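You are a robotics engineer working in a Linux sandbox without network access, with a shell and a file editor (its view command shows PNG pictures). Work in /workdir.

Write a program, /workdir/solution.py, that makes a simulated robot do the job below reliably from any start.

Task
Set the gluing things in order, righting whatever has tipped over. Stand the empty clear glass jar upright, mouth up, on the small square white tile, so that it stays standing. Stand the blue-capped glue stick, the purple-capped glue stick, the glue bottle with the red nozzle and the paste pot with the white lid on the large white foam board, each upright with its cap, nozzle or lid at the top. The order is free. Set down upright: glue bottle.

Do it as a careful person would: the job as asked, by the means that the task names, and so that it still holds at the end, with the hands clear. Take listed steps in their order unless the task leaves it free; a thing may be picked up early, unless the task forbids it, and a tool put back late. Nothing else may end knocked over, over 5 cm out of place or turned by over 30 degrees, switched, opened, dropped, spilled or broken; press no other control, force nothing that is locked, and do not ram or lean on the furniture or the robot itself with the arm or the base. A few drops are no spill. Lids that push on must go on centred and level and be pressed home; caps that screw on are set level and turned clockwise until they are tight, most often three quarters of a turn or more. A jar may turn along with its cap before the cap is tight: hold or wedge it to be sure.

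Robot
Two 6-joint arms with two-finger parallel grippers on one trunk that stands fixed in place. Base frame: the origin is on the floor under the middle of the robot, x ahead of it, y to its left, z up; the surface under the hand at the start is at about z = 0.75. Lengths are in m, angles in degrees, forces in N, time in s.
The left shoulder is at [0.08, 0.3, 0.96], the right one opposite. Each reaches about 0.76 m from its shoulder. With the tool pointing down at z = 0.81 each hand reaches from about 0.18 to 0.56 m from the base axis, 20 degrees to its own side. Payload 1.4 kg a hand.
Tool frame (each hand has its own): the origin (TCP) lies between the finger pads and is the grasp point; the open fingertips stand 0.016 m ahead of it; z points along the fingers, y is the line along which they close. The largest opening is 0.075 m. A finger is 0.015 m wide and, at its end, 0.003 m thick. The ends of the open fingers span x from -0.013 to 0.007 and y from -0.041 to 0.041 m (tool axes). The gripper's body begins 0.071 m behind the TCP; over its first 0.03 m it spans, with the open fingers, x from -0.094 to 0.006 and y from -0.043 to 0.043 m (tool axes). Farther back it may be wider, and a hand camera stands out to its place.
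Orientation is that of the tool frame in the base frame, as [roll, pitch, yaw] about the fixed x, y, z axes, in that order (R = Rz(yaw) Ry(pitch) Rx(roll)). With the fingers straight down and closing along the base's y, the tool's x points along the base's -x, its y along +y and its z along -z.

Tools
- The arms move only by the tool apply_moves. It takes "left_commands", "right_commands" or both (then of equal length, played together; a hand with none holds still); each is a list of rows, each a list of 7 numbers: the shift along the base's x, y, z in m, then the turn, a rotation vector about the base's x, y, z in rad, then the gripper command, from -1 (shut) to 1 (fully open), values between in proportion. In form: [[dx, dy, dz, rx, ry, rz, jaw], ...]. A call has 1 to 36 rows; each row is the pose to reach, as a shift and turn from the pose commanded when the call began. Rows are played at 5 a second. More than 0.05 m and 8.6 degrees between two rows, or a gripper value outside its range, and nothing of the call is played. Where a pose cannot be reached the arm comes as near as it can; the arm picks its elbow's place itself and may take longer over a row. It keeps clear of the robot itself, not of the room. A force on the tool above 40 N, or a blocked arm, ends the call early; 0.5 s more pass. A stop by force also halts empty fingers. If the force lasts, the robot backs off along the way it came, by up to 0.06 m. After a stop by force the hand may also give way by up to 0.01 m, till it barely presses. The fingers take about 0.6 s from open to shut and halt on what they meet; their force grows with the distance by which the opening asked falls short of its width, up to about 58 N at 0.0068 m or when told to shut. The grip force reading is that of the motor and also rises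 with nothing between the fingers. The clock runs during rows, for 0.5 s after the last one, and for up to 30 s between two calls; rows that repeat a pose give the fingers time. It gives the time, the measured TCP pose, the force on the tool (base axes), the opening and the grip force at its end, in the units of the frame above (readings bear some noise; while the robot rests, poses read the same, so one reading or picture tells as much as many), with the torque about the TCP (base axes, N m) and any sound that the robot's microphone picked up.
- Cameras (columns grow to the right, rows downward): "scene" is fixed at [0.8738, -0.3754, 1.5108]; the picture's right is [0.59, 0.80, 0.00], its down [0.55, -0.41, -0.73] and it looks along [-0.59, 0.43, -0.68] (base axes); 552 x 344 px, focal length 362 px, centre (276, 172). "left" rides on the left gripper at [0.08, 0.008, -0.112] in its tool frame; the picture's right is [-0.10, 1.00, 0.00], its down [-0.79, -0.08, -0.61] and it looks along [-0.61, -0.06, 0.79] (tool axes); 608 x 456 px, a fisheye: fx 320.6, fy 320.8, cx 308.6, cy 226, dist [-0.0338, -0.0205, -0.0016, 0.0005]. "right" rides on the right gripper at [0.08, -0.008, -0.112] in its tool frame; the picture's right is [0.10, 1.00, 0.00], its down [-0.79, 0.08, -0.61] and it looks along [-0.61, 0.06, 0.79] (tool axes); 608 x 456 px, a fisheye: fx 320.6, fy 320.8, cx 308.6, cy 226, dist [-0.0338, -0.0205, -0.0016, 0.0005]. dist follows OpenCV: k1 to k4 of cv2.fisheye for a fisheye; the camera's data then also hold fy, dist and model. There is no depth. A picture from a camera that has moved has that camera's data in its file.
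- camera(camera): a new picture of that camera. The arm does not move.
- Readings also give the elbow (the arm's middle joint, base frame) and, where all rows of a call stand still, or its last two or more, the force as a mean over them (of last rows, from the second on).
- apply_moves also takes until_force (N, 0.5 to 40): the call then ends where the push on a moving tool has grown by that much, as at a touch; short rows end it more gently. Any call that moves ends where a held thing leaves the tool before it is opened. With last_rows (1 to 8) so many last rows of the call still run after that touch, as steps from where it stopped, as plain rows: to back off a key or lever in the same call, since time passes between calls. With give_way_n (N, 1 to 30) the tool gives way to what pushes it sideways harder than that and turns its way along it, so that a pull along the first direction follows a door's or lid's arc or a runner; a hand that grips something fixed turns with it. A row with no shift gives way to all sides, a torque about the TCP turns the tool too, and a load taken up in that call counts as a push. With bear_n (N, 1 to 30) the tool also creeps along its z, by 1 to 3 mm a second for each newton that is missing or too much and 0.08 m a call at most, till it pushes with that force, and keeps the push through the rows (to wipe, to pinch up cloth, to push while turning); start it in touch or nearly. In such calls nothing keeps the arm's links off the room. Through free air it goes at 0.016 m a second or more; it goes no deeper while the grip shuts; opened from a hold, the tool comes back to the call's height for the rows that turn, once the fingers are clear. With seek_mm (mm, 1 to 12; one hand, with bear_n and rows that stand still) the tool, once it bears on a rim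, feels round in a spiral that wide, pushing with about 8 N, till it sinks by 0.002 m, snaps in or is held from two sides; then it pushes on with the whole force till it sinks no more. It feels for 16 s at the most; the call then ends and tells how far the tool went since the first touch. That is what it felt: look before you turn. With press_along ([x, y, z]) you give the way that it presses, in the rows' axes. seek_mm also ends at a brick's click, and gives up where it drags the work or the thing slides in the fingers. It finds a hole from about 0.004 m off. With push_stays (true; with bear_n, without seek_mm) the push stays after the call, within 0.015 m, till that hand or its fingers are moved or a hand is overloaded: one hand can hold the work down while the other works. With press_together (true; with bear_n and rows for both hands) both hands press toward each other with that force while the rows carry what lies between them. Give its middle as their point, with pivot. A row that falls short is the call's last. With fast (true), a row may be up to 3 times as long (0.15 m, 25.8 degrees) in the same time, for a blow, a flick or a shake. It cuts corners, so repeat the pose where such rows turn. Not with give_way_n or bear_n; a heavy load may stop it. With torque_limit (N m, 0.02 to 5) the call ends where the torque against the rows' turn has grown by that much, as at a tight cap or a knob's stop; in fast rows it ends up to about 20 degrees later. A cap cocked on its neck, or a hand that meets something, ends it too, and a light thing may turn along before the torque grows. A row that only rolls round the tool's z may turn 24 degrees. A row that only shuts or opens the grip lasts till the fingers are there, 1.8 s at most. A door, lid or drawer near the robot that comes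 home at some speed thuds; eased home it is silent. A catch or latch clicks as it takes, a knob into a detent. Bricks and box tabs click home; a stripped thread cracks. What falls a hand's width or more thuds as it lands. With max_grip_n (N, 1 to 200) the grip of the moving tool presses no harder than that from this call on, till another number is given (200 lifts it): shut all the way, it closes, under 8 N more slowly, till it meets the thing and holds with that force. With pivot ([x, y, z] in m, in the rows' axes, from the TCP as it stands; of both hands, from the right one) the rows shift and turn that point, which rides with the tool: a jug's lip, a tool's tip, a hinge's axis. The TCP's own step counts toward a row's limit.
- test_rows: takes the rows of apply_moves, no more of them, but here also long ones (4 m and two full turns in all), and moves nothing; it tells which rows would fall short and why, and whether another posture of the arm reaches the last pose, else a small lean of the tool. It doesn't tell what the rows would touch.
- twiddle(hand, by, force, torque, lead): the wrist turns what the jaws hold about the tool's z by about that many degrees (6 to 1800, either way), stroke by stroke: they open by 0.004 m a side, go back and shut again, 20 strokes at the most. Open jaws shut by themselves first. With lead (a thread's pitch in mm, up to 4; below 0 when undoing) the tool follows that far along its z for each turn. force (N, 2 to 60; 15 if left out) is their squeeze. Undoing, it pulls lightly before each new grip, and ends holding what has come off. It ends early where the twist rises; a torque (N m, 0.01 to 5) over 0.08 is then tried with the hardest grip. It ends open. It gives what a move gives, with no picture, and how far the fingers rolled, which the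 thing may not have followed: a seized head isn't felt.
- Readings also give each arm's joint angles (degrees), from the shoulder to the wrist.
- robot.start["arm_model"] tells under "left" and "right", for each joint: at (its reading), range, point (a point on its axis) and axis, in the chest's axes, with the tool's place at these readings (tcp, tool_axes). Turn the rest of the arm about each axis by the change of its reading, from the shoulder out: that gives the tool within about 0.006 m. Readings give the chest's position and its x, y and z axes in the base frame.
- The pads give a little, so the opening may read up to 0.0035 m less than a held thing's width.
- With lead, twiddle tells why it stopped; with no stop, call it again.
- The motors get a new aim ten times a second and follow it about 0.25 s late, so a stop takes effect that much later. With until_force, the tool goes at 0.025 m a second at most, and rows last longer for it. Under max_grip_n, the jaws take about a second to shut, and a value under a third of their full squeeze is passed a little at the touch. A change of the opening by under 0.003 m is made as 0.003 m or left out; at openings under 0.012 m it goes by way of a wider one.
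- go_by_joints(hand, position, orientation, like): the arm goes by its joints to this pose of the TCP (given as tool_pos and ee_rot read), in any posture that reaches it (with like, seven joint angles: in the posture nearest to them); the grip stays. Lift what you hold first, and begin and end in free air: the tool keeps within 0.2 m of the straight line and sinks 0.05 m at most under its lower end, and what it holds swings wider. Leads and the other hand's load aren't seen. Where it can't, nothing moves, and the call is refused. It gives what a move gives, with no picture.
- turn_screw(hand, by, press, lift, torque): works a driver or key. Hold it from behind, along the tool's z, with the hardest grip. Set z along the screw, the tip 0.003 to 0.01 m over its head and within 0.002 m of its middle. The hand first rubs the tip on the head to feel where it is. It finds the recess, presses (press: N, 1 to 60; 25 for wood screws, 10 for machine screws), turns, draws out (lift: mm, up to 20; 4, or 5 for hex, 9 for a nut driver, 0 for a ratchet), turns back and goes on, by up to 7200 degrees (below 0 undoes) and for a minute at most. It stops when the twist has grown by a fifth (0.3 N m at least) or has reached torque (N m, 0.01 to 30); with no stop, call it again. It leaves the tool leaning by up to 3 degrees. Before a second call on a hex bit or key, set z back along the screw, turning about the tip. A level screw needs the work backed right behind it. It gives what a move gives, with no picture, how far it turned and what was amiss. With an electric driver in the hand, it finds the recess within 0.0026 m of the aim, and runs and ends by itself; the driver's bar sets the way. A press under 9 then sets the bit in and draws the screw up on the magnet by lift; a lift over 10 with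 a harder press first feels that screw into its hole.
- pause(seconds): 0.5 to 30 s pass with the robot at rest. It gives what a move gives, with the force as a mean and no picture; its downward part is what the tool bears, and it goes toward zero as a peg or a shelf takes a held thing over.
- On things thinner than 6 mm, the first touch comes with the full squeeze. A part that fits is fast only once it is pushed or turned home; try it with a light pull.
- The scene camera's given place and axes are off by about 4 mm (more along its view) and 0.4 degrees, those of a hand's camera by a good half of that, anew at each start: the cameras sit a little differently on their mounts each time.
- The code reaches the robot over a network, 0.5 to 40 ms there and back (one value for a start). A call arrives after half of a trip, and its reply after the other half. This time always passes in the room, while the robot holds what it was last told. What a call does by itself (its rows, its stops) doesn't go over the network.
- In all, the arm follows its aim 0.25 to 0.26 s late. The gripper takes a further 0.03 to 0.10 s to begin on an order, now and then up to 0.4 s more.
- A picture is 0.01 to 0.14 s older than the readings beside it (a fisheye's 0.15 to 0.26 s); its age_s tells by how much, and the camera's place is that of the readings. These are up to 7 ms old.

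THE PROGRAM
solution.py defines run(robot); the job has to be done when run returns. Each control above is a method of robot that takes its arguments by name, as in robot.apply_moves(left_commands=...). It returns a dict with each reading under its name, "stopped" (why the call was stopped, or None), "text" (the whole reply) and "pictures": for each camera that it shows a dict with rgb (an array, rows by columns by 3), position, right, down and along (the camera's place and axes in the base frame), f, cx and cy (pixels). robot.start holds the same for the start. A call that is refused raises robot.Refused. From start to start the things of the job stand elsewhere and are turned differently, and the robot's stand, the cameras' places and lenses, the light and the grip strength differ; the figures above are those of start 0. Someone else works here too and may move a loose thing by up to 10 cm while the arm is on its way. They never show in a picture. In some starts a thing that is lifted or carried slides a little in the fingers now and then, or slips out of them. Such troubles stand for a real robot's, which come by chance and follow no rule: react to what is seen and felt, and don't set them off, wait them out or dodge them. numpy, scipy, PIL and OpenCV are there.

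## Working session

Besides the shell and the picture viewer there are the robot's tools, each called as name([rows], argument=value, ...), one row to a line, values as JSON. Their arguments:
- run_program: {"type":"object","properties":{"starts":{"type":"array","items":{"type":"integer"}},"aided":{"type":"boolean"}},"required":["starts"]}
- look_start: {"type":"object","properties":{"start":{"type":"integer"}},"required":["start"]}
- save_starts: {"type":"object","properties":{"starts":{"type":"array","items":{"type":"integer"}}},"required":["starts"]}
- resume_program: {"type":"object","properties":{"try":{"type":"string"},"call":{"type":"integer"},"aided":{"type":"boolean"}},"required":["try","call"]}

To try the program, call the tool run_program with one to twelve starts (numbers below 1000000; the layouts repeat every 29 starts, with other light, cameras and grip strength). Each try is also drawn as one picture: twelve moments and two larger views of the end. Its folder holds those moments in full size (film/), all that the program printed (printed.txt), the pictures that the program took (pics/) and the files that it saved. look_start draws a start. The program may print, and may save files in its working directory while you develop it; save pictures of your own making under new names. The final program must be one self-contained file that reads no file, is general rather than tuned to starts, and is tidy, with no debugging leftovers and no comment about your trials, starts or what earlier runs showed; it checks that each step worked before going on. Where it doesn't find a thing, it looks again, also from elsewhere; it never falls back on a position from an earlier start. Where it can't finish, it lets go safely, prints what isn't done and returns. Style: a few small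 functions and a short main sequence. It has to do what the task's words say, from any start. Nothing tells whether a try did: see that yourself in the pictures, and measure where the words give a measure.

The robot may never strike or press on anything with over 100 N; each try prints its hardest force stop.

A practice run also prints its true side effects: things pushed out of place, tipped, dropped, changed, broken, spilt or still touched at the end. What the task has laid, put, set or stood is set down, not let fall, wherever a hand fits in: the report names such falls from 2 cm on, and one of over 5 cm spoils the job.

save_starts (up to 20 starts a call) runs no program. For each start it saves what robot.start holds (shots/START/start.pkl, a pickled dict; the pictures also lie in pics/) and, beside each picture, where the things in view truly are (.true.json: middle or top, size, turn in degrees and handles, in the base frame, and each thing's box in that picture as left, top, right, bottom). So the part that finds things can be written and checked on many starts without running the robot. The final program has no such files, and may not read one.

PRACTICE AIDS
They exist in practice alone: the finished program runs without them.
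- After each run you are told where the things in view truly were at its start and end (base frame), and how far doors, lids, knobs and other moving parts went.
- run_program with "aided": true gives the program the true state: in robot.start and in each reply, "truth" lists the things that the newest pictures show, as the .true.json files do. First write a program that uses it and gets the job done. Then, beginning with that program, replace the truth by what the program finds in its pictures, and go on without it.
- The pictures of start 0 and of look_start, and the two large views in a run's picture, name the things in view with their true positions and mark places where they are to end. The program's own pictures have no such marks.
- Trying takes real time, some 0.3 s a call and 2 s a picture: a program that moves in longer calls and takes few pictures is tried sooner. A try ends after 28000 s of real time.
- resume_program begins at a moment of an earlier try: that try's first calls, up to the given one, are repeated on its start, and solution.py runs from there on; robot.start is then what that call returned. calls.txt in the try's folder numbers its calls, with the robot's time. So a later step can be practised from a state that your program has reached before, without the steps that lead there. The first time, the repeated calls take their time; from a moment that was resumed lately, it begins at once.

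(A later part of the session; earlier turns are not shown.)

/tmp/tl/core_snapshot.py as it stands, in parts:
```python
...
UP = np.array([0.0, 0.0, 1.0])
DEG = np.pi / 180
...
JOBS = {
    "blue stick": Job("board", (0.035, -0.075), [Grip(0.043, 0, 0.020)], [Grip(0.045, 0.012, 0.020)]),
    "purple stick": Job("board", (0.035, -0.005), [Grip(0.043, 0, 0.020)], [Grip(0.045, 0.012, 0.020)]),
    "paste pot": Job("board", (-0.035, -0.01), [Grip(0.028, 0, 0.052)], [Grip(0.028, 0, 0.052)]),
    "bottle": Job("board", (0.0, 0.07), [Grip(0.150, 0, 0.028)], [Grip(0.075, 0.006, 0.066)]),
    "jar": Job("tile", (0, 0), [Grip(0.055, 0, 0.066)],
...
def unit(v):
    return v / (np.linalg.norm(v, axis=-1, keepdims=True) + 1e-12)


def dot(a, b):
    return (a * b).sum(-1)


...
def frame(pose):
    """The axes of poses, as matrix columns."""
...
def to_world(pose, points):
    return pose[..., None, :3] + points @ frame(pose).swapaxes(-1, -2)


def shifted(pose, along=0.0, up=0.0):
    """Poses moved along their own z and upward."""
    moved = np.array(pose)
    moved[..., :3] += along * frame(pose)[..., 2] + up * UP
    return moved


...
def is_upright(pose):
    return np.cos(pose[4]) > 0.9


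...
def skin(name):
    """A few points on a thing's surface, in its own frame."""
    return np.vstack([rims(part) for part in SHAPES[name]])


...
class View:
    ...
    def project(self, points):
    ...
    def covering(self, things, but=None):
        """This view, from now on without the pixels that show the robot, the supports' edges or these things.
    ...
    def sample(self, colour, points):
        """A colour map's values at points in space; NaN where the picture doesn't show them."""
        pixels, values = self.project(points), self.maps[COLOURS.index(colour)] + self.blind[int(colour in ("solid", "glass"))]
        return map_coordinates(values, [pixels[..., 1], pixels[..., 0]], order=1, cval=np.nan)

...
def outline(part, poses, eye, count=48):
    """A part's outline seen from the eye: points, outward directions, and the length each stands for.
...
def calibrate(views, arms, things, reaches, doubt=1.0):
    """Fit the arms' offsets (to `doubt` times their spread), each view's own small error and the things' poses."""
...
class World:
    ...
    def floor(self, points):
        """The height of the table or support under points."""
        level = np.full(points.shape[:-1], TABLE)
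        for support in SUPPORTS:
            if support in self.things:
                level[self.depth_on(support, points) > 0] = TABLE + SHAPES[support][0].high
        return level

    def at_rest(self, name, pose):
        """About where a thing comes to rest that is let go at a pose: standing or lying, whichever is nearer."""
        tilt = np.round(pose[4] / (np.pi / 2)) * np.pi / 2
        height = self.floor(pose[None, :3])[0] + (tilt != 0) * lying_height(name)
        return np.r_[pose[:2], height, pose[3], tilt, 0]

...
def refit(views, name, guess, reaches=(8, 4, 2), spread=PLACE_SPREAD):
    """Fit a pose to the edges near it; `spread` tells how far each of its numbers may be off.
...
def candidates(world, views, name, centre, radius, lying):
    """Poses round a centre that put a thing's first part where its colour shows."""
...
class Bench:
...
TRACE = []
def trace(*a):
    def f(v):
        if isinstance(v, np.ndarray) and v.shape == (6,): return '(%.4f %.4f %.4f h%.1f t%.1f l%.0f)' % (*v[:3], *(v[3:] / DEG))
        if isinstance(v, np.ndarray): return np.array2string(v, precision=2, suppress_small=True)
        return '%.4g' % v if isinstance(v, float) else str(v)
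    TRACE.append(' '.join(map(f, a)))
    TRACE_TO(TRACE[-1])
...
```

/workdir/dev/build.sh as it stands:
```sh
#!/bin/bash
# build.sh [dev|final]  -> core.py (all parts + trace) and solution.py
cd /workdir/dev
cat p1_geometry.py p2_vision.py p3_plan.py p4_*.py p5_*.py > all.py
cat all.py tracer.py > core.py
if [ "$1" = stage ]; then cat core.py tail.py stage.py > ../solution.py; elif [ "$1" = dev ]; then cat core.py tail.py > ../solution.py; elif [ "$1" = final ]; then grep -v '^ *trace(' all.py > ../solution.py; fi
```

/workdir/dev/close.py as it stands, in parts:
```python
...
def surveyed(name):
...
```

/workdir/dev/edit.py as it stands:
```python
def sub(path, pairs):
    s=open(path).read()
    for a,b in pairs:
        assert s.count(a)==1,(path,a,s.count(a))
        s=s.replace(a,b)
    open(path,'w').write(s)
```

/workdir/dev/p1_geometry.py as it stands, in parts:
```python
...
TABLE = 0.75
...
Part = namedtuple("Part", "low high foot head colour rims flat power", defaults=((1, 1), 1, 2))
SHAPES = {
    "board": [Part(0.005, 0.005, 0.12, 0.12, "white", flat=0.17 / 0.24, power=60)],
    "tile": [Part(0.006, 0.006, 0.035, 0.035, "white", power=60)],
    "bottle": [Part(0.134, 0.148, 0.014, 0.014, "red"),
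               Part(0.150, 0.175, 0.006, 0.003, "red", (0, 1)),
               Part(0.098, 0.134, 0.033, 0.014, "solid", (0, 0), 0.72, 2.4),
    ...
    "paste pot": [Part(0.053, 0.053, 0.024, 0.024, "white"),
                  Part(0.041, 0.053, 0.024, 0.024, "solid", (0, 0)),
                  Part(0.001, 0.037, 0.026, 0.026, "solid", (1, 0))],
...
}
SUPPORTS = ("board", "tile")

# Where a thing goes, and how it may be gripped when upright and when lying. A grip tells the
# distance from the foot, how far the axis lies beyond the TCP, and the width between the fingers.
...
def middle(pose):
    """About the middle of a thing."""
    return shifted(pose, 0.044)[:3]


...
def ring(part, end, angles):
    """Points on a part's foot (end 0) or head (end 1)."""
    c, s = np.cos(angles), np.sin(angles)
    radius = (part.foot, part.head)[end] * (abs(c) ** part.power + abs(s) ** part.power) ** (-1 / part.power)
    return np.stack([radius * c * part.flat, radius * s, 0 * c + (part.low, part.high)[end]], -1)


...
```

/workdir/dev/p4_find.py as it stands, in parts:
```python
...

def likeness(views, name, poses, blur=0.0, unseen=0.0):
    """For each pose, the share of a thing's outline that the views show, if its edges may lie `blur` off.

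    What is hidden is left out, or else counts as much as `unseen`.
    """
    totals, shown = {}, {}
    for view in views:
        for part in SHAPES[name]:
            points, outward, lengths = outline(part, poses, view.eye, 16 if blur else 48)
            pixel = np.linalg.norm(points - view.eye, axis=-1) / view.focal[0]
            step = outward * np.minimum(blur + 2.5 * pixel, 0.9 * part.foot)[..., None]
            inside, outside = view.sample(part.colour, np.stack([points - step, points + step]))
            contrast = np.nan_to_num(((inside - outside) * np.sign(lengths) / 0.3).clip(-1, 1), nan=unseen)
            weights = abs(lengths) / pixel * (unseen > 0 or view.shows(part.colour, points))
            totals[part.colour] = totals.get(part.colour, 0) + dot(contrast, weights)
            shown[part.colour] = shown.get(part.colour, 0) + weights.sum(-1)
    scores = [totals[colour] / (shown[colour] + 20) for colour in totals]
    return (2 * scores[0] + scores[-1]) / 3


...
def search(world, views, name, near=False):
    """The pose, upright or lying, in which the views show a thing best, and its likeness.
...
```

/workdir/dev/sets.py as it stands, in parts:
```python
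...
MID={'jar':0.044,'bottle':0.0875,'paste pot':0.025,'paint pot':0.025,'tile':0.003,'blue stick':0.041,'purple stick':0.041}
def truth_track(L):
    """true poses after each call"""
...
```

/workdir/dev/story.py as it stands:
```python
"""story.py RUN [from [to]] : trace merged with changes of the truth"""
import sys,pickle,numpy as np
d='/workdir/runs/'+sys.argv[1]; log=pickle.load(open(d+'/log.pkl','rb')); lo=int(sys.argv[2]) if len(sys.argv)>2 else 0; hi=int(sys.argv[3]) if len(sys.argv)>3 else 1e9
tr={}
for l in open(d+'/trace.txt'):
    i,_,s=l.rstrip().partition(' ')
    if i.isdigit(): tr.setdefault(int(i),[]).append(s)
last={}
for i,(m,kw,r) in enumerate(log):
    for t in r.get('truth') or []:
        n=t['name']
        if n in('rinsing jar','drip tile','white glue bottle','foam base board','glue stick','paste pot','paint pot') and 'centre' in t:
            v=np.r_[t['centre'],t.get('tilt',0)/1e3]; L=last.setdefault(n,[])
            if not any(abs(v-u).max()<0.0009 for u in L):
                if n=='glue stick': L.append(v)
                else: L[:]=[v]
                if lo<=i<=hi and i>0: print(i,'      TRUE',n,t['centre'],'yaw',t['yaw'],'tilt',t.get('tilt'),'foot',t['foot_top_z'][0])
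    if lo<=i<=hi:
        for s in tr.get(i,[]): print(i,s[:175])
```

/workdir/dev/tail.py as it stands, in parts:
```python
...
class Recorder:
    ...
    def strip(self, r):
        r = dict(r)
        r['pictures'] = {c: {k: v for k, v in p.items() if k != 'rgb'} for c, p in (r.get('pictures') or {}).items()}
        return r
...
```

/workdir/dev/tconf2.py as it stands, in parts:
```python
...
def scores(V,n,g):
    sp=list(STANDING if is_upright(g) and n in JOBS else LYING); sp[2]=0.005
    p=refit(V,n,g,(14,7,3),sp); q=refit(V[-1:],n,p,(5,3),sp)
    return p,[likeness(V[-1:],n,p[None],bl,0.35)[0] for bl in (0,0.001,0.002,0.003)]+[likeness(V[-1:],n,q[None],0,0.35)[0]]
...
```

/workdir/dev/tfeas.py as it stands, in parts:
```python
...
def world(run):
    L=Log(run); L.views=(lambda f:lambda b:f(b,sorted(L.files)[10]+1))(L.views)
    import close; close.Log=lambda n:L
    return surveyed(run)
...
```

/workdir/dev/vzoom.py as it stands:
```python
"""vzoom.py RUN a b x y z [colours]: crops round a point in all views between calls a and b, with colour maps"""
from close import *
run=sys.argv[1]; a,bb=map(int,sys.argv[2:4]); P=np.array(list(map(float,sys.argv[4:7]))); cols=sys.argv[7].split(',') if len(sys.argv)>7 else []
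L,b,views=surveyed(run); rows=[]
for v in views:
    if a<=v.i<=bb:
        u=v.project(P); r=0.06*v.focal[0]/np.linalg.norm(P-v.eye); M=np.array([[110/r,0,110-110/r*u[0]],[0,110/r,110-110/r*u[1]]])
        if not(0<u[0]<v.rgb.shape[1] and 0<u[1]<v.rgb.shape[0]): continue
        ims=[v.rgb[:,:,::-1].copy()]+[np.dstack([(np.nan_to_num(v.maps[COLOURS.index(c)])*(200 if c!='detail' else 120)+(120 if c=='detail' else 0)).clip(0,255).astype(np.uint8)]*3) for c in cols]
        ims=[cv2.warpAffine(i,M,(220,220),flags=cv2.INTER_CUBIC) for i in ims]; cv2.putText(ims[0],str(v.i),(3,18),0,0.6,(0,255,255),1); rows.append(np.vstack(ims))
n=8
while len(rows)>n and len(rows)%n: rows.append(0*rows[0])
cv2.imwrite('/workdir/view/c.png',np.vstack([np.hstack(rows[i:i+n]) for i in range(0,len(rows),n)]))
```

View /workdir/view/c.png

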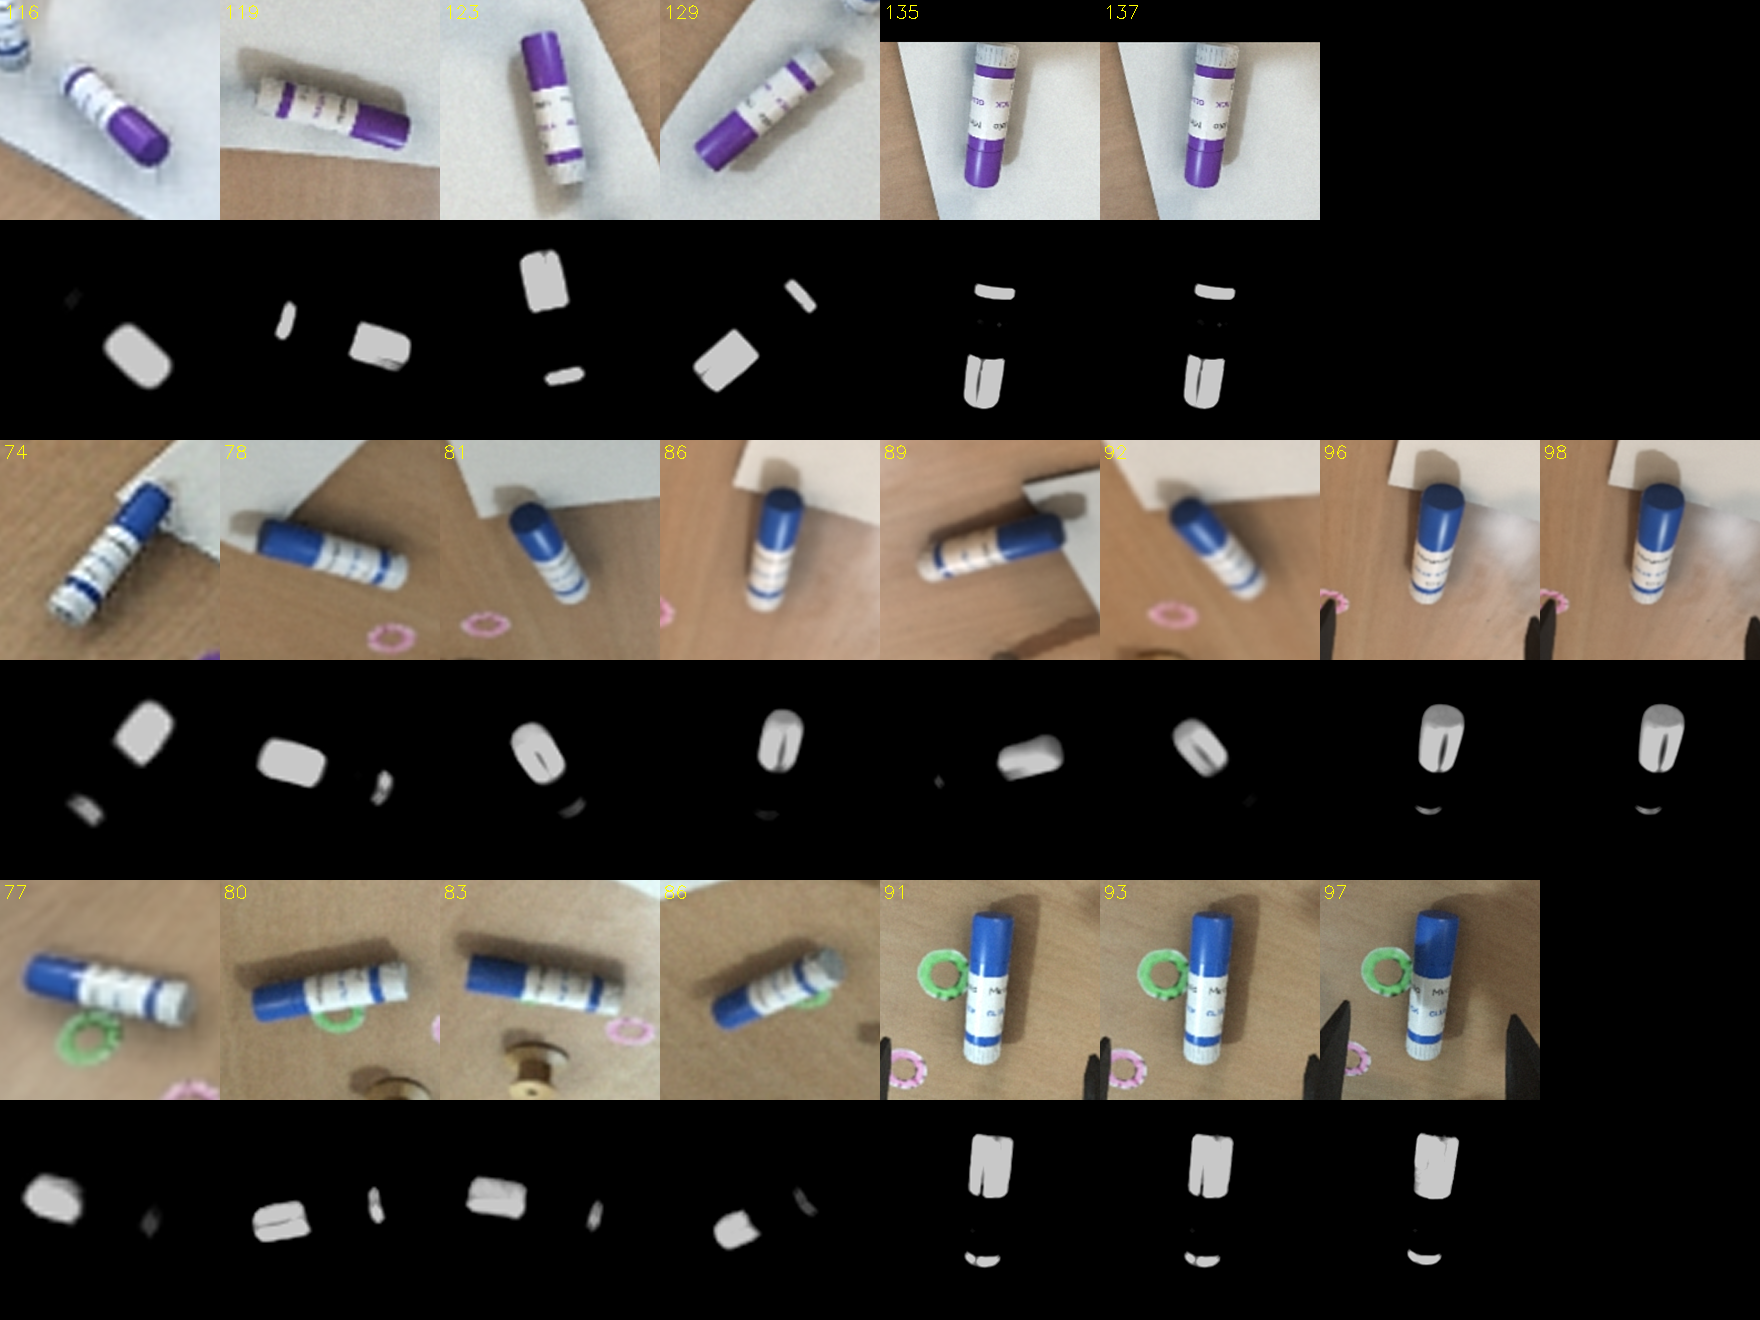

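```bash
cd /workdir/dev; cat tconf.py | head -40; cat tsurv.py; cat /tmp/tl/out1.txt
```

```text
from sets import *
def things_at(L,b):
    """replay of the program's belief, from the trace"""
    import re; T=dict(b.things); out={}
    for l in open(L.dir+'/trace.txt'):
        m=re.match(r'(\d+) (sight|search) ([a-z ]+?) (\(|True|False)',l)
        if not m: continue
        P=[np.array([float(x.lstrip('htl')) for x in g.split()]+[0])[:6]*[1,1,1,DEG,DEG,DEG] for g in re.findall(r'\((.*?)\)',l)]
        if m[2]=='sight' and m[3] not in SUPPORTS: T[m[3]]=P[0]
        out[int(m[1]),m[3]]=dict(T)
    return out
if __name__=='__main__':
  R={}; rng=np.random.default_rng(0)
  for run in sys.argv[1:]:
    L,b,views=surveyed(run); V=lambda i:[v for v in views if v.i<=i and v.arm][-1]; TT=things_at(L,b); T=truth_track(L)
    for i,n,P in traced(L):
        if n not in SUPPORTS and np.linalg.norm(middle(P[1])-middle(T[i][n]))>0.03 and n!='jar': continue
        th=TT[i,n]; sp=STANDING if is_upright(P[0]) and n in JOBS else LYING
        v=[V(i).covering(th,but=n)]; s=likeness(v,n,refit(v,n,P[1],(7,3),sp)[None],unseen=0.35)[0]
        a=rng.random()*7; g=P[1]+np.r_[0.07*np.cos(a),0.07*np.sin(a),0,0,0,0]; v=[V(i).covering({**th,n:g,**({'paint pot':P[1]} if 0 else {})},but=n)]
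        f=likeness(v,n,refit(v,n,g,(14,7,3),sp)[None],unseen=0.35)[0]
        R.setdefault(n,[]).append((s,f,run[2:]+':%d'%i))
  for n,r in R.items():
    s,f=np.array([x[:2] for x in r]).T; print(n,len(r),'true',np.percentile(s,[0,5,25,50]),'false',np.percentile(f,[25,50,75,95]),[x[2].replace('start','') for x in r if x[0]<0.28])
"""survey calibration against the free fits (made with the old calibration, stored as absolute poses)"""
from close import *
np.set_printoptions(precision=1,suppress=True,linewidth=220)
run=sys.argv[1]; L=Log(run); L.views=(lambda f:lambda b:f(b,sorted(L.files)[10]+1))(L.views)
import close; close.Log=lambda n:L
L,b,views=surveyed(run); w=b.world; F=pickle.load(open('/tmp/free_%s.pkl'%run,'rb')); E=[];O=[]
for e in F:
    if e['good']>40 and e['rms']<0.62:
        a=b.arms[e['side']=='right']; tcp,R=a.corrected(*e['tool']); eye=tcp+R@a.camera
        if e['eye'][2]<1.0: E.append(e['eye']+e['err'][:3]-eye); O.append(e['err'][:3])
E=np.array(E)*1e3;O=np.array(O)*1e3
th=np.array([(w.things[n]-L.truth0[n])[:2]*1e3 for n in w.things])
print(run,'things mean',th.mean(0),'max',abs(th).max(0),'| eye new med',np.median(abs(E),0),'p90',np.percentile(abs(E),90,axis=0),'old',np.median(abs(O),0),np.percentile(abs(O),90,axis=0))
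011_start3 {'moves': 77} highest carry [47. 47.]
```

```bash
cd /workdir/dev; cat > groups.py <<'EOF'
"""review view sets of a logged run (scene view + look-outs), calibrated on the true poses"""
from sets import *
def groups(run,upto=None):
    L=Log(run); import close; close.Log=lambda n:L
    if upto: L.views=(lambda f:lambda b:f(b,upto))(L.views)
    L,b,views=surveyed(run); T=truth_track(L); w=b.world
    at=[]
    for l in open(L.dir+'/trace.txt'):
        p=l.split()
        if len(p)>1 and p[1]=='search' and int(p[0]) not in at: at.append(int(p[0]))
    yield L,b,views[:11],T[views[10].i]
    starts=[k for k,v in enumerate(views) if not v.arm and k>0]
    for k in starts:
        end=min([i for i in at if i>=views[k].i] or [0]); g=[v for v in views[k:] if v.i<=end]
        if len(g)<3: continue
        th={n:p.copy() for n,p in T[g[-1].i].items()}
        for n,p in th.items():
            if n in JOBS: th[n]=w.at_rest(n,p)
        w.things.update(th); calibrate(g,b.arms,w.things,(12,6,3),0.3)
        yield L,b,g,T[g[-1].i]
def err(n,p,t):
    return np.linalg.norm(shifted(p,MID[n])[:2]-shifted(t,MID[n])[:2])*1e3, np.degrees(np.arccos(np.clip(frame(p)[:,2]@frame(t)[:,2],-1,1)))
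EOF
cat > tstripe.py <<'EOF'
from groups import *
def profile(views,pose,radius,zs):
    ang=np.linspace(0,2*np.pi,24,endpoint=False); N=np.c_[np.cos(ang),np.sin(ang),0*ang]; out=[]
    for v in views:
        pts=to_world(pose,(radius*N+zs[:,None,None]*UP)); f=dot(unit(v.eye-pts),N@frame(pose).T).clip(0)**2
        s=v.sample('detail',pts); out.append((np.nansum(s*f,1),(np.isfinite(s)*f).sum(1)))
    a,c=np.sum(out,0); return a/(c+1)
np.set_printoptions(precision=1,suppress=True,linewidth=250,formatter={'float':lambda x:'%4d'%round(x*10)})
seen=set()
for L,b,g,T in groups(sys.argv[1],int(sys.argv[2])):
    for n,r,zs in (('paste pot',0.024,np.arange(26,54,2)/1e3),('blue stick',0.01,np.arange(2,26,2)/1e3),('purple stick',0.01,np.arange(2,26,2)/1e3)):
        p=b.things[n]; key=(n,tuple(np.round(T[n][:2],2)))
        V=[v.covering(b.things,but=n) for v in g]
        if key in seen: continue
        seen.add(key); print(g[0].i,len(g),n.ljust(13),'up ' if is_upright(p) else 'LIE',profile(V,p,r,zs))
EOF
python tstripe.py 014_start16 700; python tstripe.py 014_start19 400
```

```text
6 11 paste pot     up  [   8    8    8    7    2   -6   -7   -8   -5    1    1   -5   -8   -6]
6 11 blue stick    up  [  -7   -5   -3    0   -1   -6   -9   -9   -2    6    7    7]
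6 11 purple stick  up  [  -7   -5   -3    0   -1   -6   -9   -9   -1    5    5    5]
116 4 blue stick    up  [  -7   -8   -8   -7   -7   -8   -8   -8   -5    2    5    5]
116 4 purple stick  LIE [   8    8    8    8    7   -4  -10   -9    5    9    7    7]
198 6 paste pot     LIE [   5    7    7    2   -7   -9   -4   -6   -4    8    9    9    9    7]
425 6 paste pot     LIE [   6    6    4   -1   -7   -8   -7   -4   -4    1    2   -1   -4    0]
425 6 purple stick  LIE [   6    6    7    6    5   -1   -6   -7   -3    4    7    7]
6 11 paste pot     up  [   9    9    8    7    1   -6   -7   -7   -5    1   -1   -5   -7   -5]
6 11 blue stick    up  [  -6   -5   -3   -2   -3   -6   -8   -7   -1    5    5    5]
6 11 purple stick  up  [  -8   -7   -6   -4   -3   -6   -8   -8   -5    1    3    3]
115 4 blue stick    up  [  -7   -8   -8   -7   -6   -7   -8   -7   -3    4    6    6]
115 4 purple stick  LIE [   4    5    6    7    6   -1   -9   -8    0    5    8    8]
240 6 paste pot     LIE [  -1   -1    3    5    5    4    3    3    4    8    7    6   -1   -3]
240 6 purple stick  up  [  -5   -7   -7   -6   -7   -9   -9   -8   -3    4    7    7]
```

```bash
cd /workdir/dev; python story.py 014_start19 205 345 | grep -E "paste|TROUBLE" | cut -c1-170 | head -30
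```

```text
211 plan paste pot left 4.208 (0.3906 0.0196 0.7780 h-15.0 t140.0 l0) (0.3462 -0.1894 0.7830 h-15.0 t140.0 l0)
215 search paste pot True 0 (0.3889 0.0187 0.7500 h-31.1 t0.0 l-0) [0.86 0.72 0.07 0.32 0.26 0.22 0.17 0.17 0.13]
217 sight paste pot (0.3906 0.0196 0.7500 h-15.0 t0.0 l0) (0.3944 0.0169 0.7479 h-15.0 t-0.0 l-0) 0.7815
222 sight paste pot (0.3944 0.0169 0.7500 h-15.0 t-0.0 l-0) (0.3890 0.0192 0.7503 h-15.0 t-0.0 l0) 0.7915
225 sight paste pot (0.3890 0.0192 0.7500 h-15.0 t-0.0 l0) (0.3924 0.0183 0.7493 h-15.0 t-0.0 l0) 0.5972
227       TRUE paste pot [0.39, 0.017, 0.775] yaw -90.0 tilt 0 foot 0.75
227 grip paste pot 0.0497
230       TRUE paste pot [0.386, 0.02, 0.807] yaw -91.0 tilt 1 foot 0.781
231       TRUE paste pot [0.389, 0.017, 0.814] yaw -91.0 tilt 0 foot 0.789
231 STAGE paste pot [2325.75 3575.08    1.41    0.4 ]
232       TRUE paste pot [0.388, 0.011, 0.823] yaw -72.0 tilt 62 foot 0.783
233       TRUE paste pot [0.497, -0.04, 0.775] yaw 10.0 tilt 94 foot 0.746
234       TRUE paste pot [0.507, -0.039, 0.776] yaw 9.0 tilt 94 foot 0.739
237 TROUBLE staged
261 search paste pot True 8 (0.5044 -0.0054 0.7760 h272.4 t90.0 l-0) [0.18 0.5  0.32 0.27 0.08 0.3  0.17 0.45 0.52]
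282 search paste pot True 6 (0.5040 -0.0059 0.7760 h273.1 t90.0 l-0) [0.18 0.49 0.31 0.23 0.13 0.29 0.55 0.44 0.16]
302 search paste pot False 6 (0.8014 0.2324 0.7760 h173.6 t90.0 l-0) [0.01 0.46 0.3  0.34 0.14 0.55 0.55 0.44 0.38]
302 plan paste pot left 3026 (0.7735 0.2356 0.7760 h-6.4 t130.0 l-35) (0.4716 0.1231 0.7760 h15.0 t130.0 l0)
302 TROUBLE no hand can get at the paste pot
314 search paste pot True 0 (0.8045 0.2242 0.7760 h161.0 t90.0 l-0) [0.42 0.24 0.14 0.26 0.28 0.38 0.31 0.22 0.28]
324 search paste pot True 0 (0.8070 0.2244 0.7760 h160.3 t90.0 l0) [0.41 0.22 0.24 0.13 0.16 0.35 0.22 0.3  0.31]
344 search paste pot False 6 (0.7723 0.1989 0.7760 h117.6 t90.0 l0) [0.33 0.29 0.25 0.17 0.13 0.35 0.36 0.24 0.29]
```

```bash
cd /workdir/dev; python vzoom.py 014_start19 238 262 0.507 -0.039 0.776 detail; cp /workdir/view/c.png /tmp/a.png; python story.py 014_start16 310 520 | grep "TRUE paste"; python vzoom.py 014_start16 425 445 0.375 -0.3 0.78 detail; cp /workdir/view/c.png /tmp/b.png;  python - <<'EOF'
import cv2,numpy as np
I=[cv2.imread('/tmp/%s.png'%k)[:440] for k in 'ab']; W=max(i.shape[1] for i in I)
cv2.imwrite('/workdir/view/c.png',np.vstack([cv2.copyMakeBorder(i,0,0,0,W-i.shape[1],0) for i in I]))
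EOF
```

```text
310       TRUE paste pot [0.356, -0.293, 0.78] yaw 123.0 tilt 94 foot 0.742
312       TRUE paste pot [0.357, -0.294, 0.78] yaw 123.0 tilt 94 foot 0.742
313       TRUE paste pot [0.37, -0.313, 0.781] yaw 124.0 tilt 94 foot 0.752
351       TRUE paste pot [0.37, -0.313, 0.78] yaw 124.0 tilt 94 foot 0.752
```

View /workdir/view/c.png

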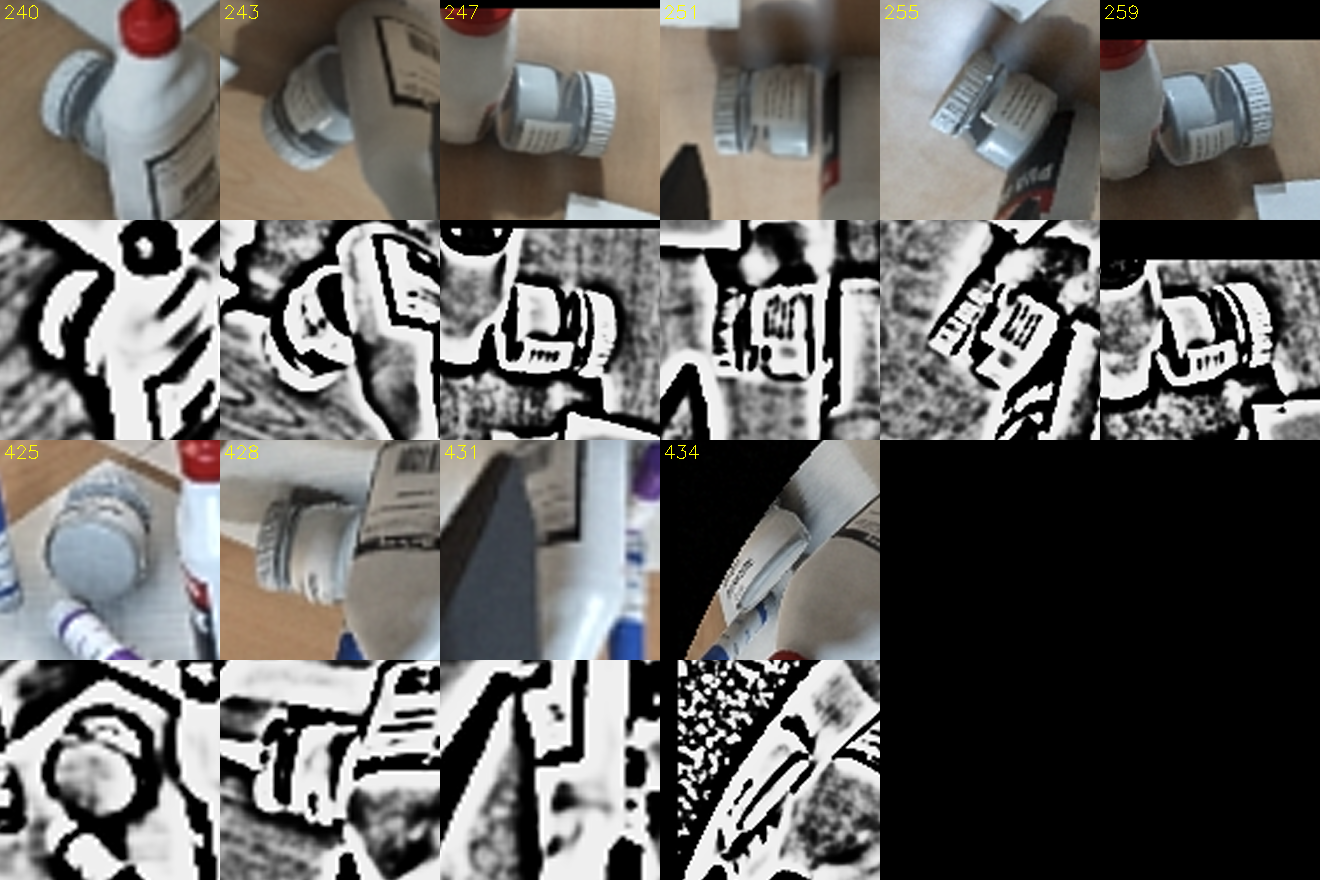

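```bash
cd /workdir/dev; mkdir -p old/ctx7; cp p*.py old/ctx7/; python - <<'EOF'
from edit import sub
sub('p1_geometry.py',[('''SUPPORTS = ("board", "tile")
''','''SUPPORTS = ("board", "tile")
STRIPES = {"blue stick": 0.014, "purple stick": 0.014, "paste pot": 0.038}      # dark rings, by height
''')])
sub('p4_find.py',[('''def likeness(views, name, poses, blur=0.0, unseen=0.0):
    """For each pose, the share of a thing's outline that the views show, if its edges may lie `blur` off.
''','''def stripe(views, name, poses):
    """For each pose, how much darker than its borders the views show the near side of a thing's stripe."""
    around = ring(SHAPES[name][-1], 0, np.linspace(0, 2 * np.pi, 12, endpoint=False)) * [1, 1, 0]
    rings = np.stack([to_world(poses, around + (STRIPES[name] + z) * UP) for z in (-0.008, 0, 0.008)])
    outward, total, shown = unit(around) @ frame(poses).swapaxes(1, 2), 0, 0.5
    for view in views:
        below, on, above = view.sample("detail", rings)
        contrast = (below + above) / 4 - on / 2
        weights = dot(unit(view.eye - rings[1]), outward).clip(0) ** 2 * np.isfinite(contrast)
        total, shown = total + dot(np.nan_to_num(contrast), weights), shown + weights.sum(-1)
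    return total / shown


def likeness(views, name, poses, blur=0.0, unseen=0.0):
    """For each pose, the share of a thing's outline that the views show, if its edges may lie `blur` off.
'''),
("    return (2 * scores[0] + scores[-1]) / 3\n","    return (2 * scores[0] + scores[-1]) / 3 + (0.3 * stripe(views, name, poses) if name in STRIPES else 0)\n")])
EOF
./build.sh dev
cat > tgroups.py <<'EOF'
"""search in logged view sets, with and without the stripes: score, error (mm, deg) and the best wrong score"""
from groups import *
seen=set(); S=dict(STRIPES); names=sys.argv[3].split(',') if len(sys.argv)>3 else S
for L,b,g,T in groups(sys.argv[1],int(sys.argv[2])):
    for n in names:
        key=(n,tuple(np.round(T[n][:2],2)))
        if key in seen or not any(np.isfinite(v.covering({}).sample('solid',middle(T[n])[None])).all() for v in g if v.arm): continue
        seen.add(key); out=[]; keep=b.things[n]
        for on in 0,1:
            STRIPES.clear(); STRIPES.update(S if on else {})
            if g[0].i<10: b.things.pop(n,None)
            else: b.things[n]=np.r_[middle(keep)[:2]+[.05,.03],TABLE,0,0,0]
            TRACE.clear(); p,s=search(b.world,g,n,g[0].i>10); sc=np.array(TRACE[-1].split('[')[1].strip(']').split(),float)
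            out.append('%s %.2f err %3.0f %3.0f'%('up ' if is_upright(p) else 'LIE',s,*err(n,p,T[n]))+' '+str(np.sort(sc)[::-1][1:4]))
        b.things[n]=keep
        print(sys.argv[1][9:],g[0].i,len(g),n.ljust(13),'up ' if is_upright(T[n]) else 'LIE','|',' | '.join(out),flush=True)
EOF
time python tgroups.py 014_start16 760; python tgroups.py 014_start19 400
```

```text
16 6 11 blue stick    up  | up  0.90 err   2   0 [0.29 0.27 0.22] | up  1.06 err   2   0 [0.29 0.28 0.22]
16 6 11 purple stick  up  | up  0.82 err   1   0 [0.42 0.38 0.34] | up  0.98 err   1   0 [0.42 0.38 0.34]
16 6 11 paste pot     up  | up  0.87 err   1   0 [0.35 0.33 0.28] | up  0.99 err   1   0 [0.35 0.32 0.28]
16 116 4 blue stick    up  | up  0.71 err   2   0 [0.71 0.47 0.37] | up  0.80 err   2   0 [0.47 0.39 0.38]
16 116 4 purple stick  LIE | LIE 0.65 err  55 180 [0.65 0.63 0.63] | LIE 0.89 err   2   0 [0.67 0.65 0.65]
16 198 6 paste pot     LIE | up  0.53 err   4  94 [0.51 0.49 0.44] | LIE 0.63 err   5  24 [0.56 0.37 0.33]
16 425 6 purple stick  LIE | LIE 0.54 err  52 177 [0.54 0.49 0.49] | LIE 0.69 err   3   2 [0.66 0.53 0.52]
16 425 6 paste pot     LIE | up  0.33 err  46  94 [0.32 0.31 0.29] | LIE 0.40 err  43  58 [0.37 0.33 0.32]
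19 6 11 blue stick    up  | up  0.92 err   1   0 [0.28 0.27 0.26] | up  1.05 err   1   0 [0.29 0.28 0.26]
19 6 11 purple stick  up  | up  0.80 err   1   0 [0.45 0.43 0.4 ] | up  0.91 err   1   0 [0.45 0.43 0.32]
19 6 11 paste pot     up  | up  0.91 err   1   0 [0.43 0.38 0.28] | up  1.06 err   1   0 [0.46 0.31 0.28]
19 115 4 blue stick    up  | up  0.74 err   1   0 [0.4  0.37 0.36] | up  0.86 err   1   0 [0.5  0.4  0.39]
19 115 4 purple stick  LIE | LIE 0.64 err   3  26 [0.63 0.62 0.61] | LIE 0.76 err   2  29 [0.69 0.65 0.62]
19 240 6 purple stick  up  | up  0.79 err   2   0 [0.38 0.34 0.3 ] | up  0.91 err   2   0 [0.39 0.34 0.29]
19 240 6 paste pot     LIE | LIE 0.55 err   9 171 [0.5  0.47 0.45] | LIE 0.54 err   9 171 [0.48 0.47 0.45]
real	0m37.135s
user	0m35.648s
sys	0m1.091s
```

```bash
cd /workdir/dev; cat > vgroup.py <<'EOF'
"""vgroup.py RUN upto first name : crops with the pose found"""
from groups import *
n=sys.argv[4]
for L,b,g,T in groups(sys.argv[1],int(sys.argv[2])):
    if g[0].i!=int(sys.argv[3]): continue
    P=middle(b.things[n]); b.things[n]=np.r_[P[:2]+[.05,.03],TABLE,0,0,0]; p,s=search(b.world,g,n,True); print(d(p),s,d(T[n])); rows=[]
    for v in g:
        u=v.project(P); r=0.07*v.focal[0]/np.linalg.norm(P-v.eye); M=np.array([[130/r,0,130-130/r*u[0]],[0,130/r,130-130/r*u[1]]])
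        im=cv2.warpAffine(v.rgb[:,:,::-1].copy(),M,(260,260),flags=cv2.INTER_CUBIC)
        for part in SHAPES[n]:
            pts,_,Ls=outline(part,p[None],v.eye)
            for q in v.project(pts[0][Ls[0]!=0])@M[:,:2].T+M[:,2]: cv2.circle(im,(int(q[0]),int(q[1])),1,(0,255,0),-1)
        rows.append(im)
    cv2.imwrite(sys.argv[5],np.hstack(rows)); break
EOF
python vgroup.py 014_start19 400 115 "purple stick" /tmp/a.png; python vgroup.py 014_start19 400 240 "paste pot" /tmp/b.png; python vgroup.py 014_start16 300 198 "paste pot" /tmp/c.png; cat > stack.py <<'EOF'
import cv2,numpy as np,sys
I=[cv2.imread('/tmp/%s.png'%k) for k in sys.argv[1]]; W=max(i.shape[1] for i in I)
cv2.imwrite('/workdir/view/c.png',np.vstack([cv2.copyMakeBorder(i,0,0,0,W-i.shape[1],0) for i in I]))
EOF
python stack.py abc
```

```text
(0.441 -0.188 0.760 h-2 t90 l0) 0.7572605710370149 (0.445 -0.169 0.768 h-31 t95 l0)
(0.505 -0.005 0.776 h271 t90 l0) 0.5390331338923015 (0.511 -0.064 0.778 h99 t94 l0)
(0.461 -0.094 0.776 h-3 t90 l0) 0.6287211435194655 (0.463 -0.089 0.778 h-27 t94 l0)
```

View /workdir/view/c.png

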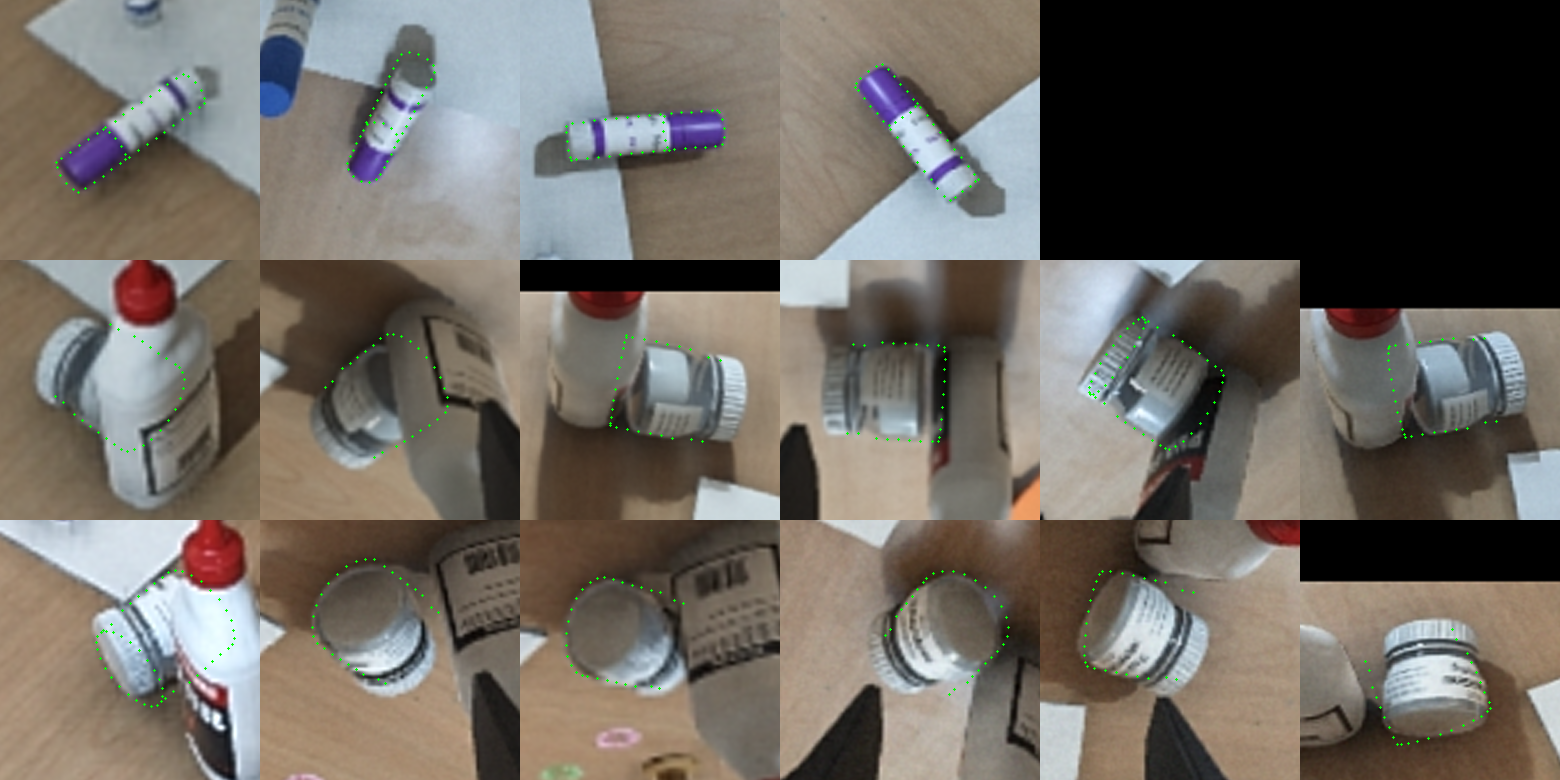

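```bash
cd /workdir/dev; python - <<'EOF'
from edit import sub
sub('p1_geometry.py',[('Part(0.041, 0.053, 0.024, 0.024, "solid", (0, 0)),','Part(0.041, 0.053, 0.024, 0.024, "solid", (0, 1)),')])
EOF
./build.sh dev; python tgroups.py 014_start16 760 "paste pot"; python tgroups.py 014_start19 400 "paste pot";python vgroup.py 014_start19 400 240 "paste pot" /tmp/b.png; python vgroup.py 014_start16 300 198 "paste pot" /tmp/c.png; python stack.py bc; cat /tmp/tl/out1.txt
```

```text
16 6 11 paste pot     up  | up  0.89 err   1   0 [0.32 0.31 0.3 ] | up  1.02 err   1   0 [0.32 0.31 0.3 ]
16 198 6 paste pot     LIE | up  0.55 err   4  94 [0.52 0.51 0.47] | up  0.58 err   4  94 [0.45 0.43 0.38]
16 425 6 paste pot     LIE | up  0.36 err  44  94 [0.33 0.33 0.3 ] | LIE 0.45 err  43  59 [0.39 0.33 0.32]
19 6 11 paste pot     up  | up  0.91 err   1   0 [0.37 0.32 0.29] | up  1.06 err   1   0 [0.43 0.3  0.26]
19 240 6 paste pot     LIE | up  0.52 err   7  94 [0.52 0.46 0.3 ] | up  0.54 err   8  94 [0.52 0.47 0.33]
(0.501 -0.044 0.750 h-3 t0 l0) 0.5436284875197994 (0.511 -0.064 0.778 h99 t94 l0)
(0.488 -0.097 0.750 h-6 t0 l0) 0.5822822145593292 (0.463 -0.089 0.778 h-27 t94 l0)
011_start3 {'moves': 77} highest carry [47. 47.]
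011_start4 8 jar(0.505 0.319 0.783 h-57 t90 l0) | jar 0 no hand can get at the jar
011_start4 {'moves': 74, 'no hand can get at the jar': 1} highest carry [47. 47.]
012_start0 {'moves': 75} highest carry [47. 47.]
012_start5 4 jar(0.772 0.078 0.783 h-132 t90 l0) | jar 0 no hand can get at the jar
012_start5 6 jar(0.704 0.136 0.783 h61 t90 l0) | jar 0 no hand can get at the jar
012_start5 8 jar(0.756 0.059 0.783 h-107 t90 l0) | jar 0 no hand can get at the jar
012_start5 12 jar(0.795 0.035 0.783 h169 t90 l0) | jar 0 no hand can get at the jar
012_start5 {'moves': 69, 'no hand can get at the jar': 4} highest carry [47. 47.]
```

View /workdir/view/c.png

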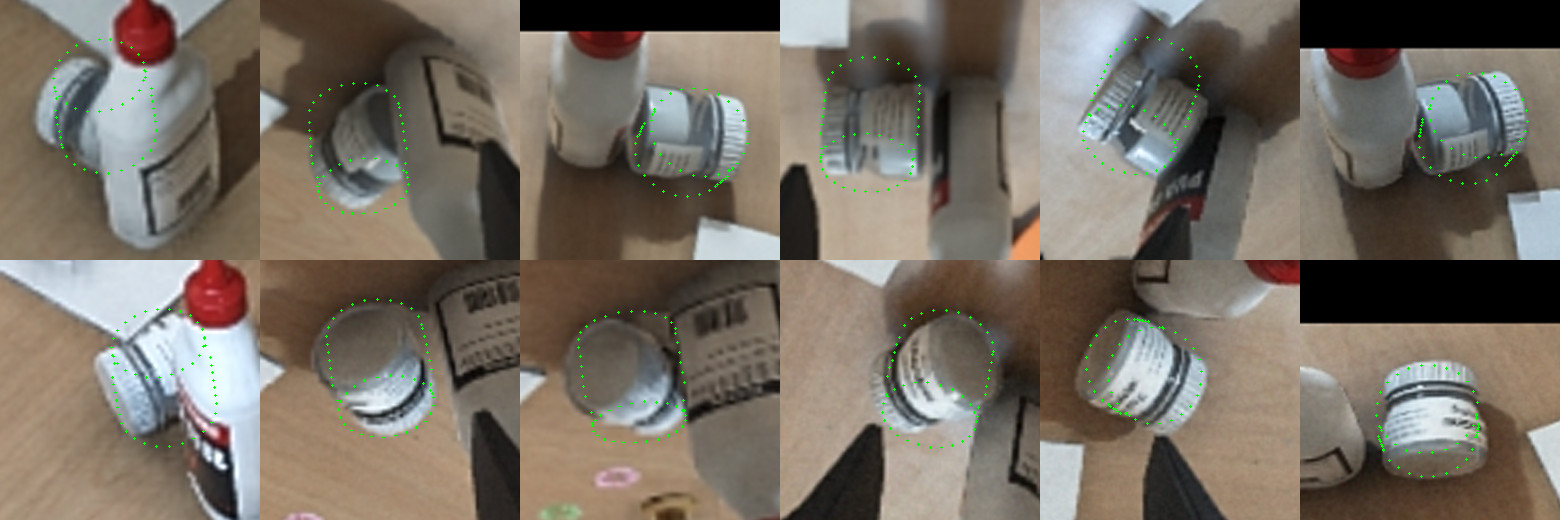

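```bash
cd /workdir/dev; cat > tpot.py <<'EOF'
from groups import *
n='paste pot'
def parts(V,p):
    out=[]; keep=SHAPES[n]
    for sel in ([0],[1,2]):
        SHAPES[n]=[keep[k] for k in sel]; S=STRIPES.pop(n); out.append(likeness(V,n,p[None])[0]); STRIPES[n]=S
    SHAPES[n]=keep
    return '%s total %.2f white %.2f solid %.2f stripe %.2f'%(d(p),likeness(V,n,p[None])[0],*out,stripe(V,n,p[None])[0])
for run,upto,first,h in (('014_start16',300,198,-27),('014_start19',300,240,-85),('014_start16',760,425,214),('014_start16',760,676,214)):
  for L,b,g,T in groups(run,upto):
    if abs(g[0].i-first)>5: continue
    c=shifted(T[n],0.025); p=shifted(np.r_[c[:2],b.world.floor(c[None,:3])[0]+0.026,h*DEG,np.pi/2,0],-0.025); b.things[n]=p
    V=[v.covering(b.things,but=n) for v in g]; print(run,g[0].i,len(g)); print('  true ',parts(V,p)); q=refit(V,n,p); print('  refit',parts(V,q))
    u=refit(V,n,np.r_[c[:2],p[2]-0.026,0,0,0]); print('  up   ',parts(V,u))
    P,step=candidates(b.world,V,n,middle(p),0.22,1); dd=np.linalg.norm(to_world(P,skin(n)[::16])-to_world(q,skin(n)[::16]),axis=-1).max(-1); sc=likeness(V,n,P,0.7*step)
    k=dd.argmin(); print('  nearest candidate %.0f mm, coarse %.2f rank %d; best coarse %.2f'%(dd[k]*1e3,sc[k],(sc>sc[k]).sum(),sc.max()),d(P[sc.argmax()]))
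    break
EOF
python tpot.py
```

```text
014_start16 198 6
  true  (0.463 -0.089 0.776 h-27 t90 l0) total 0.38 white 0.07 solid 0.68 stripe 0.37
  refit (0.464 -0.090 0.776 h-22 t90 l0) total 0.44 white 0.09 solid 0.72 stripe 0.45
  up    (0.488 -0.097 0.750 h-3 t0 l0) total 0.57 white 0.60 solid 0.44 stripe 0.08
  nearest candidate 4 mm, coarse 0.66 rank 2; best coarse 0.70 (0.459 -0.091 0.776 h0 t90 l0)
014_start19 240 6
  true  (0.505 -0.014 0.776 h-85 t90 l0) total 0.03 white -0.41 solid 0.73 stripe 0.19
  refit (0.503 -0.014 0.776 h-81 t90 l0) total 0.14 white -0.22 solid 0.74 stripe 0.13
  up    (0.502 -0.044 0.750 h-10 t0 l0) total 0.50 white 0.59 solid 0.45 stripe -0.16
  nearest candidate 6 mm, coarse 0.43 rank 36; best coarse 0.55 (0.475 -0.068 0.776 h15 t90 l0)
014_start16 425 6
  true  (0.391 -0.299 0.781 h214 t90 l0) total 0.15 white 0.00 solid 0.25 stripe 0.21
  refit (0.392 -0.298 0.781 h210 t90 l0) total 0.17 white 0.00 solid 0.23 stripe 0.32
  up    (0.358 -0.296 0.755 h0 t0 l0) total 0.24 white 0.22 solid 0.33 stripe -0.05
  nearest candidate 4 mm, coarse 0.03 rank 6000; best coarse 0.53 (0.418 -0.361 0.781 h150 t90 l0)
014_start16 674 4
  true  (0.391 -0.299 0.781 h214 t90 l0) total -0.26 white -0.57 solid 0.01 stripe 0.40
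  refit (0.399 -0.292 0.781 h214 t90 l0) total 0.40 white 0.66 solid 0.16 stripe -0.31
  up    (0.369 -0.313 0.755 h-1 t0 l0) total -0.00 white 0.05 solid -0.13 stripe 0.03
  nearest candidate 4 mm, coarse 0.46 rank 1; best coarse 0.47 (0.388 -0.283 0.781 h225 t90 l0)
```

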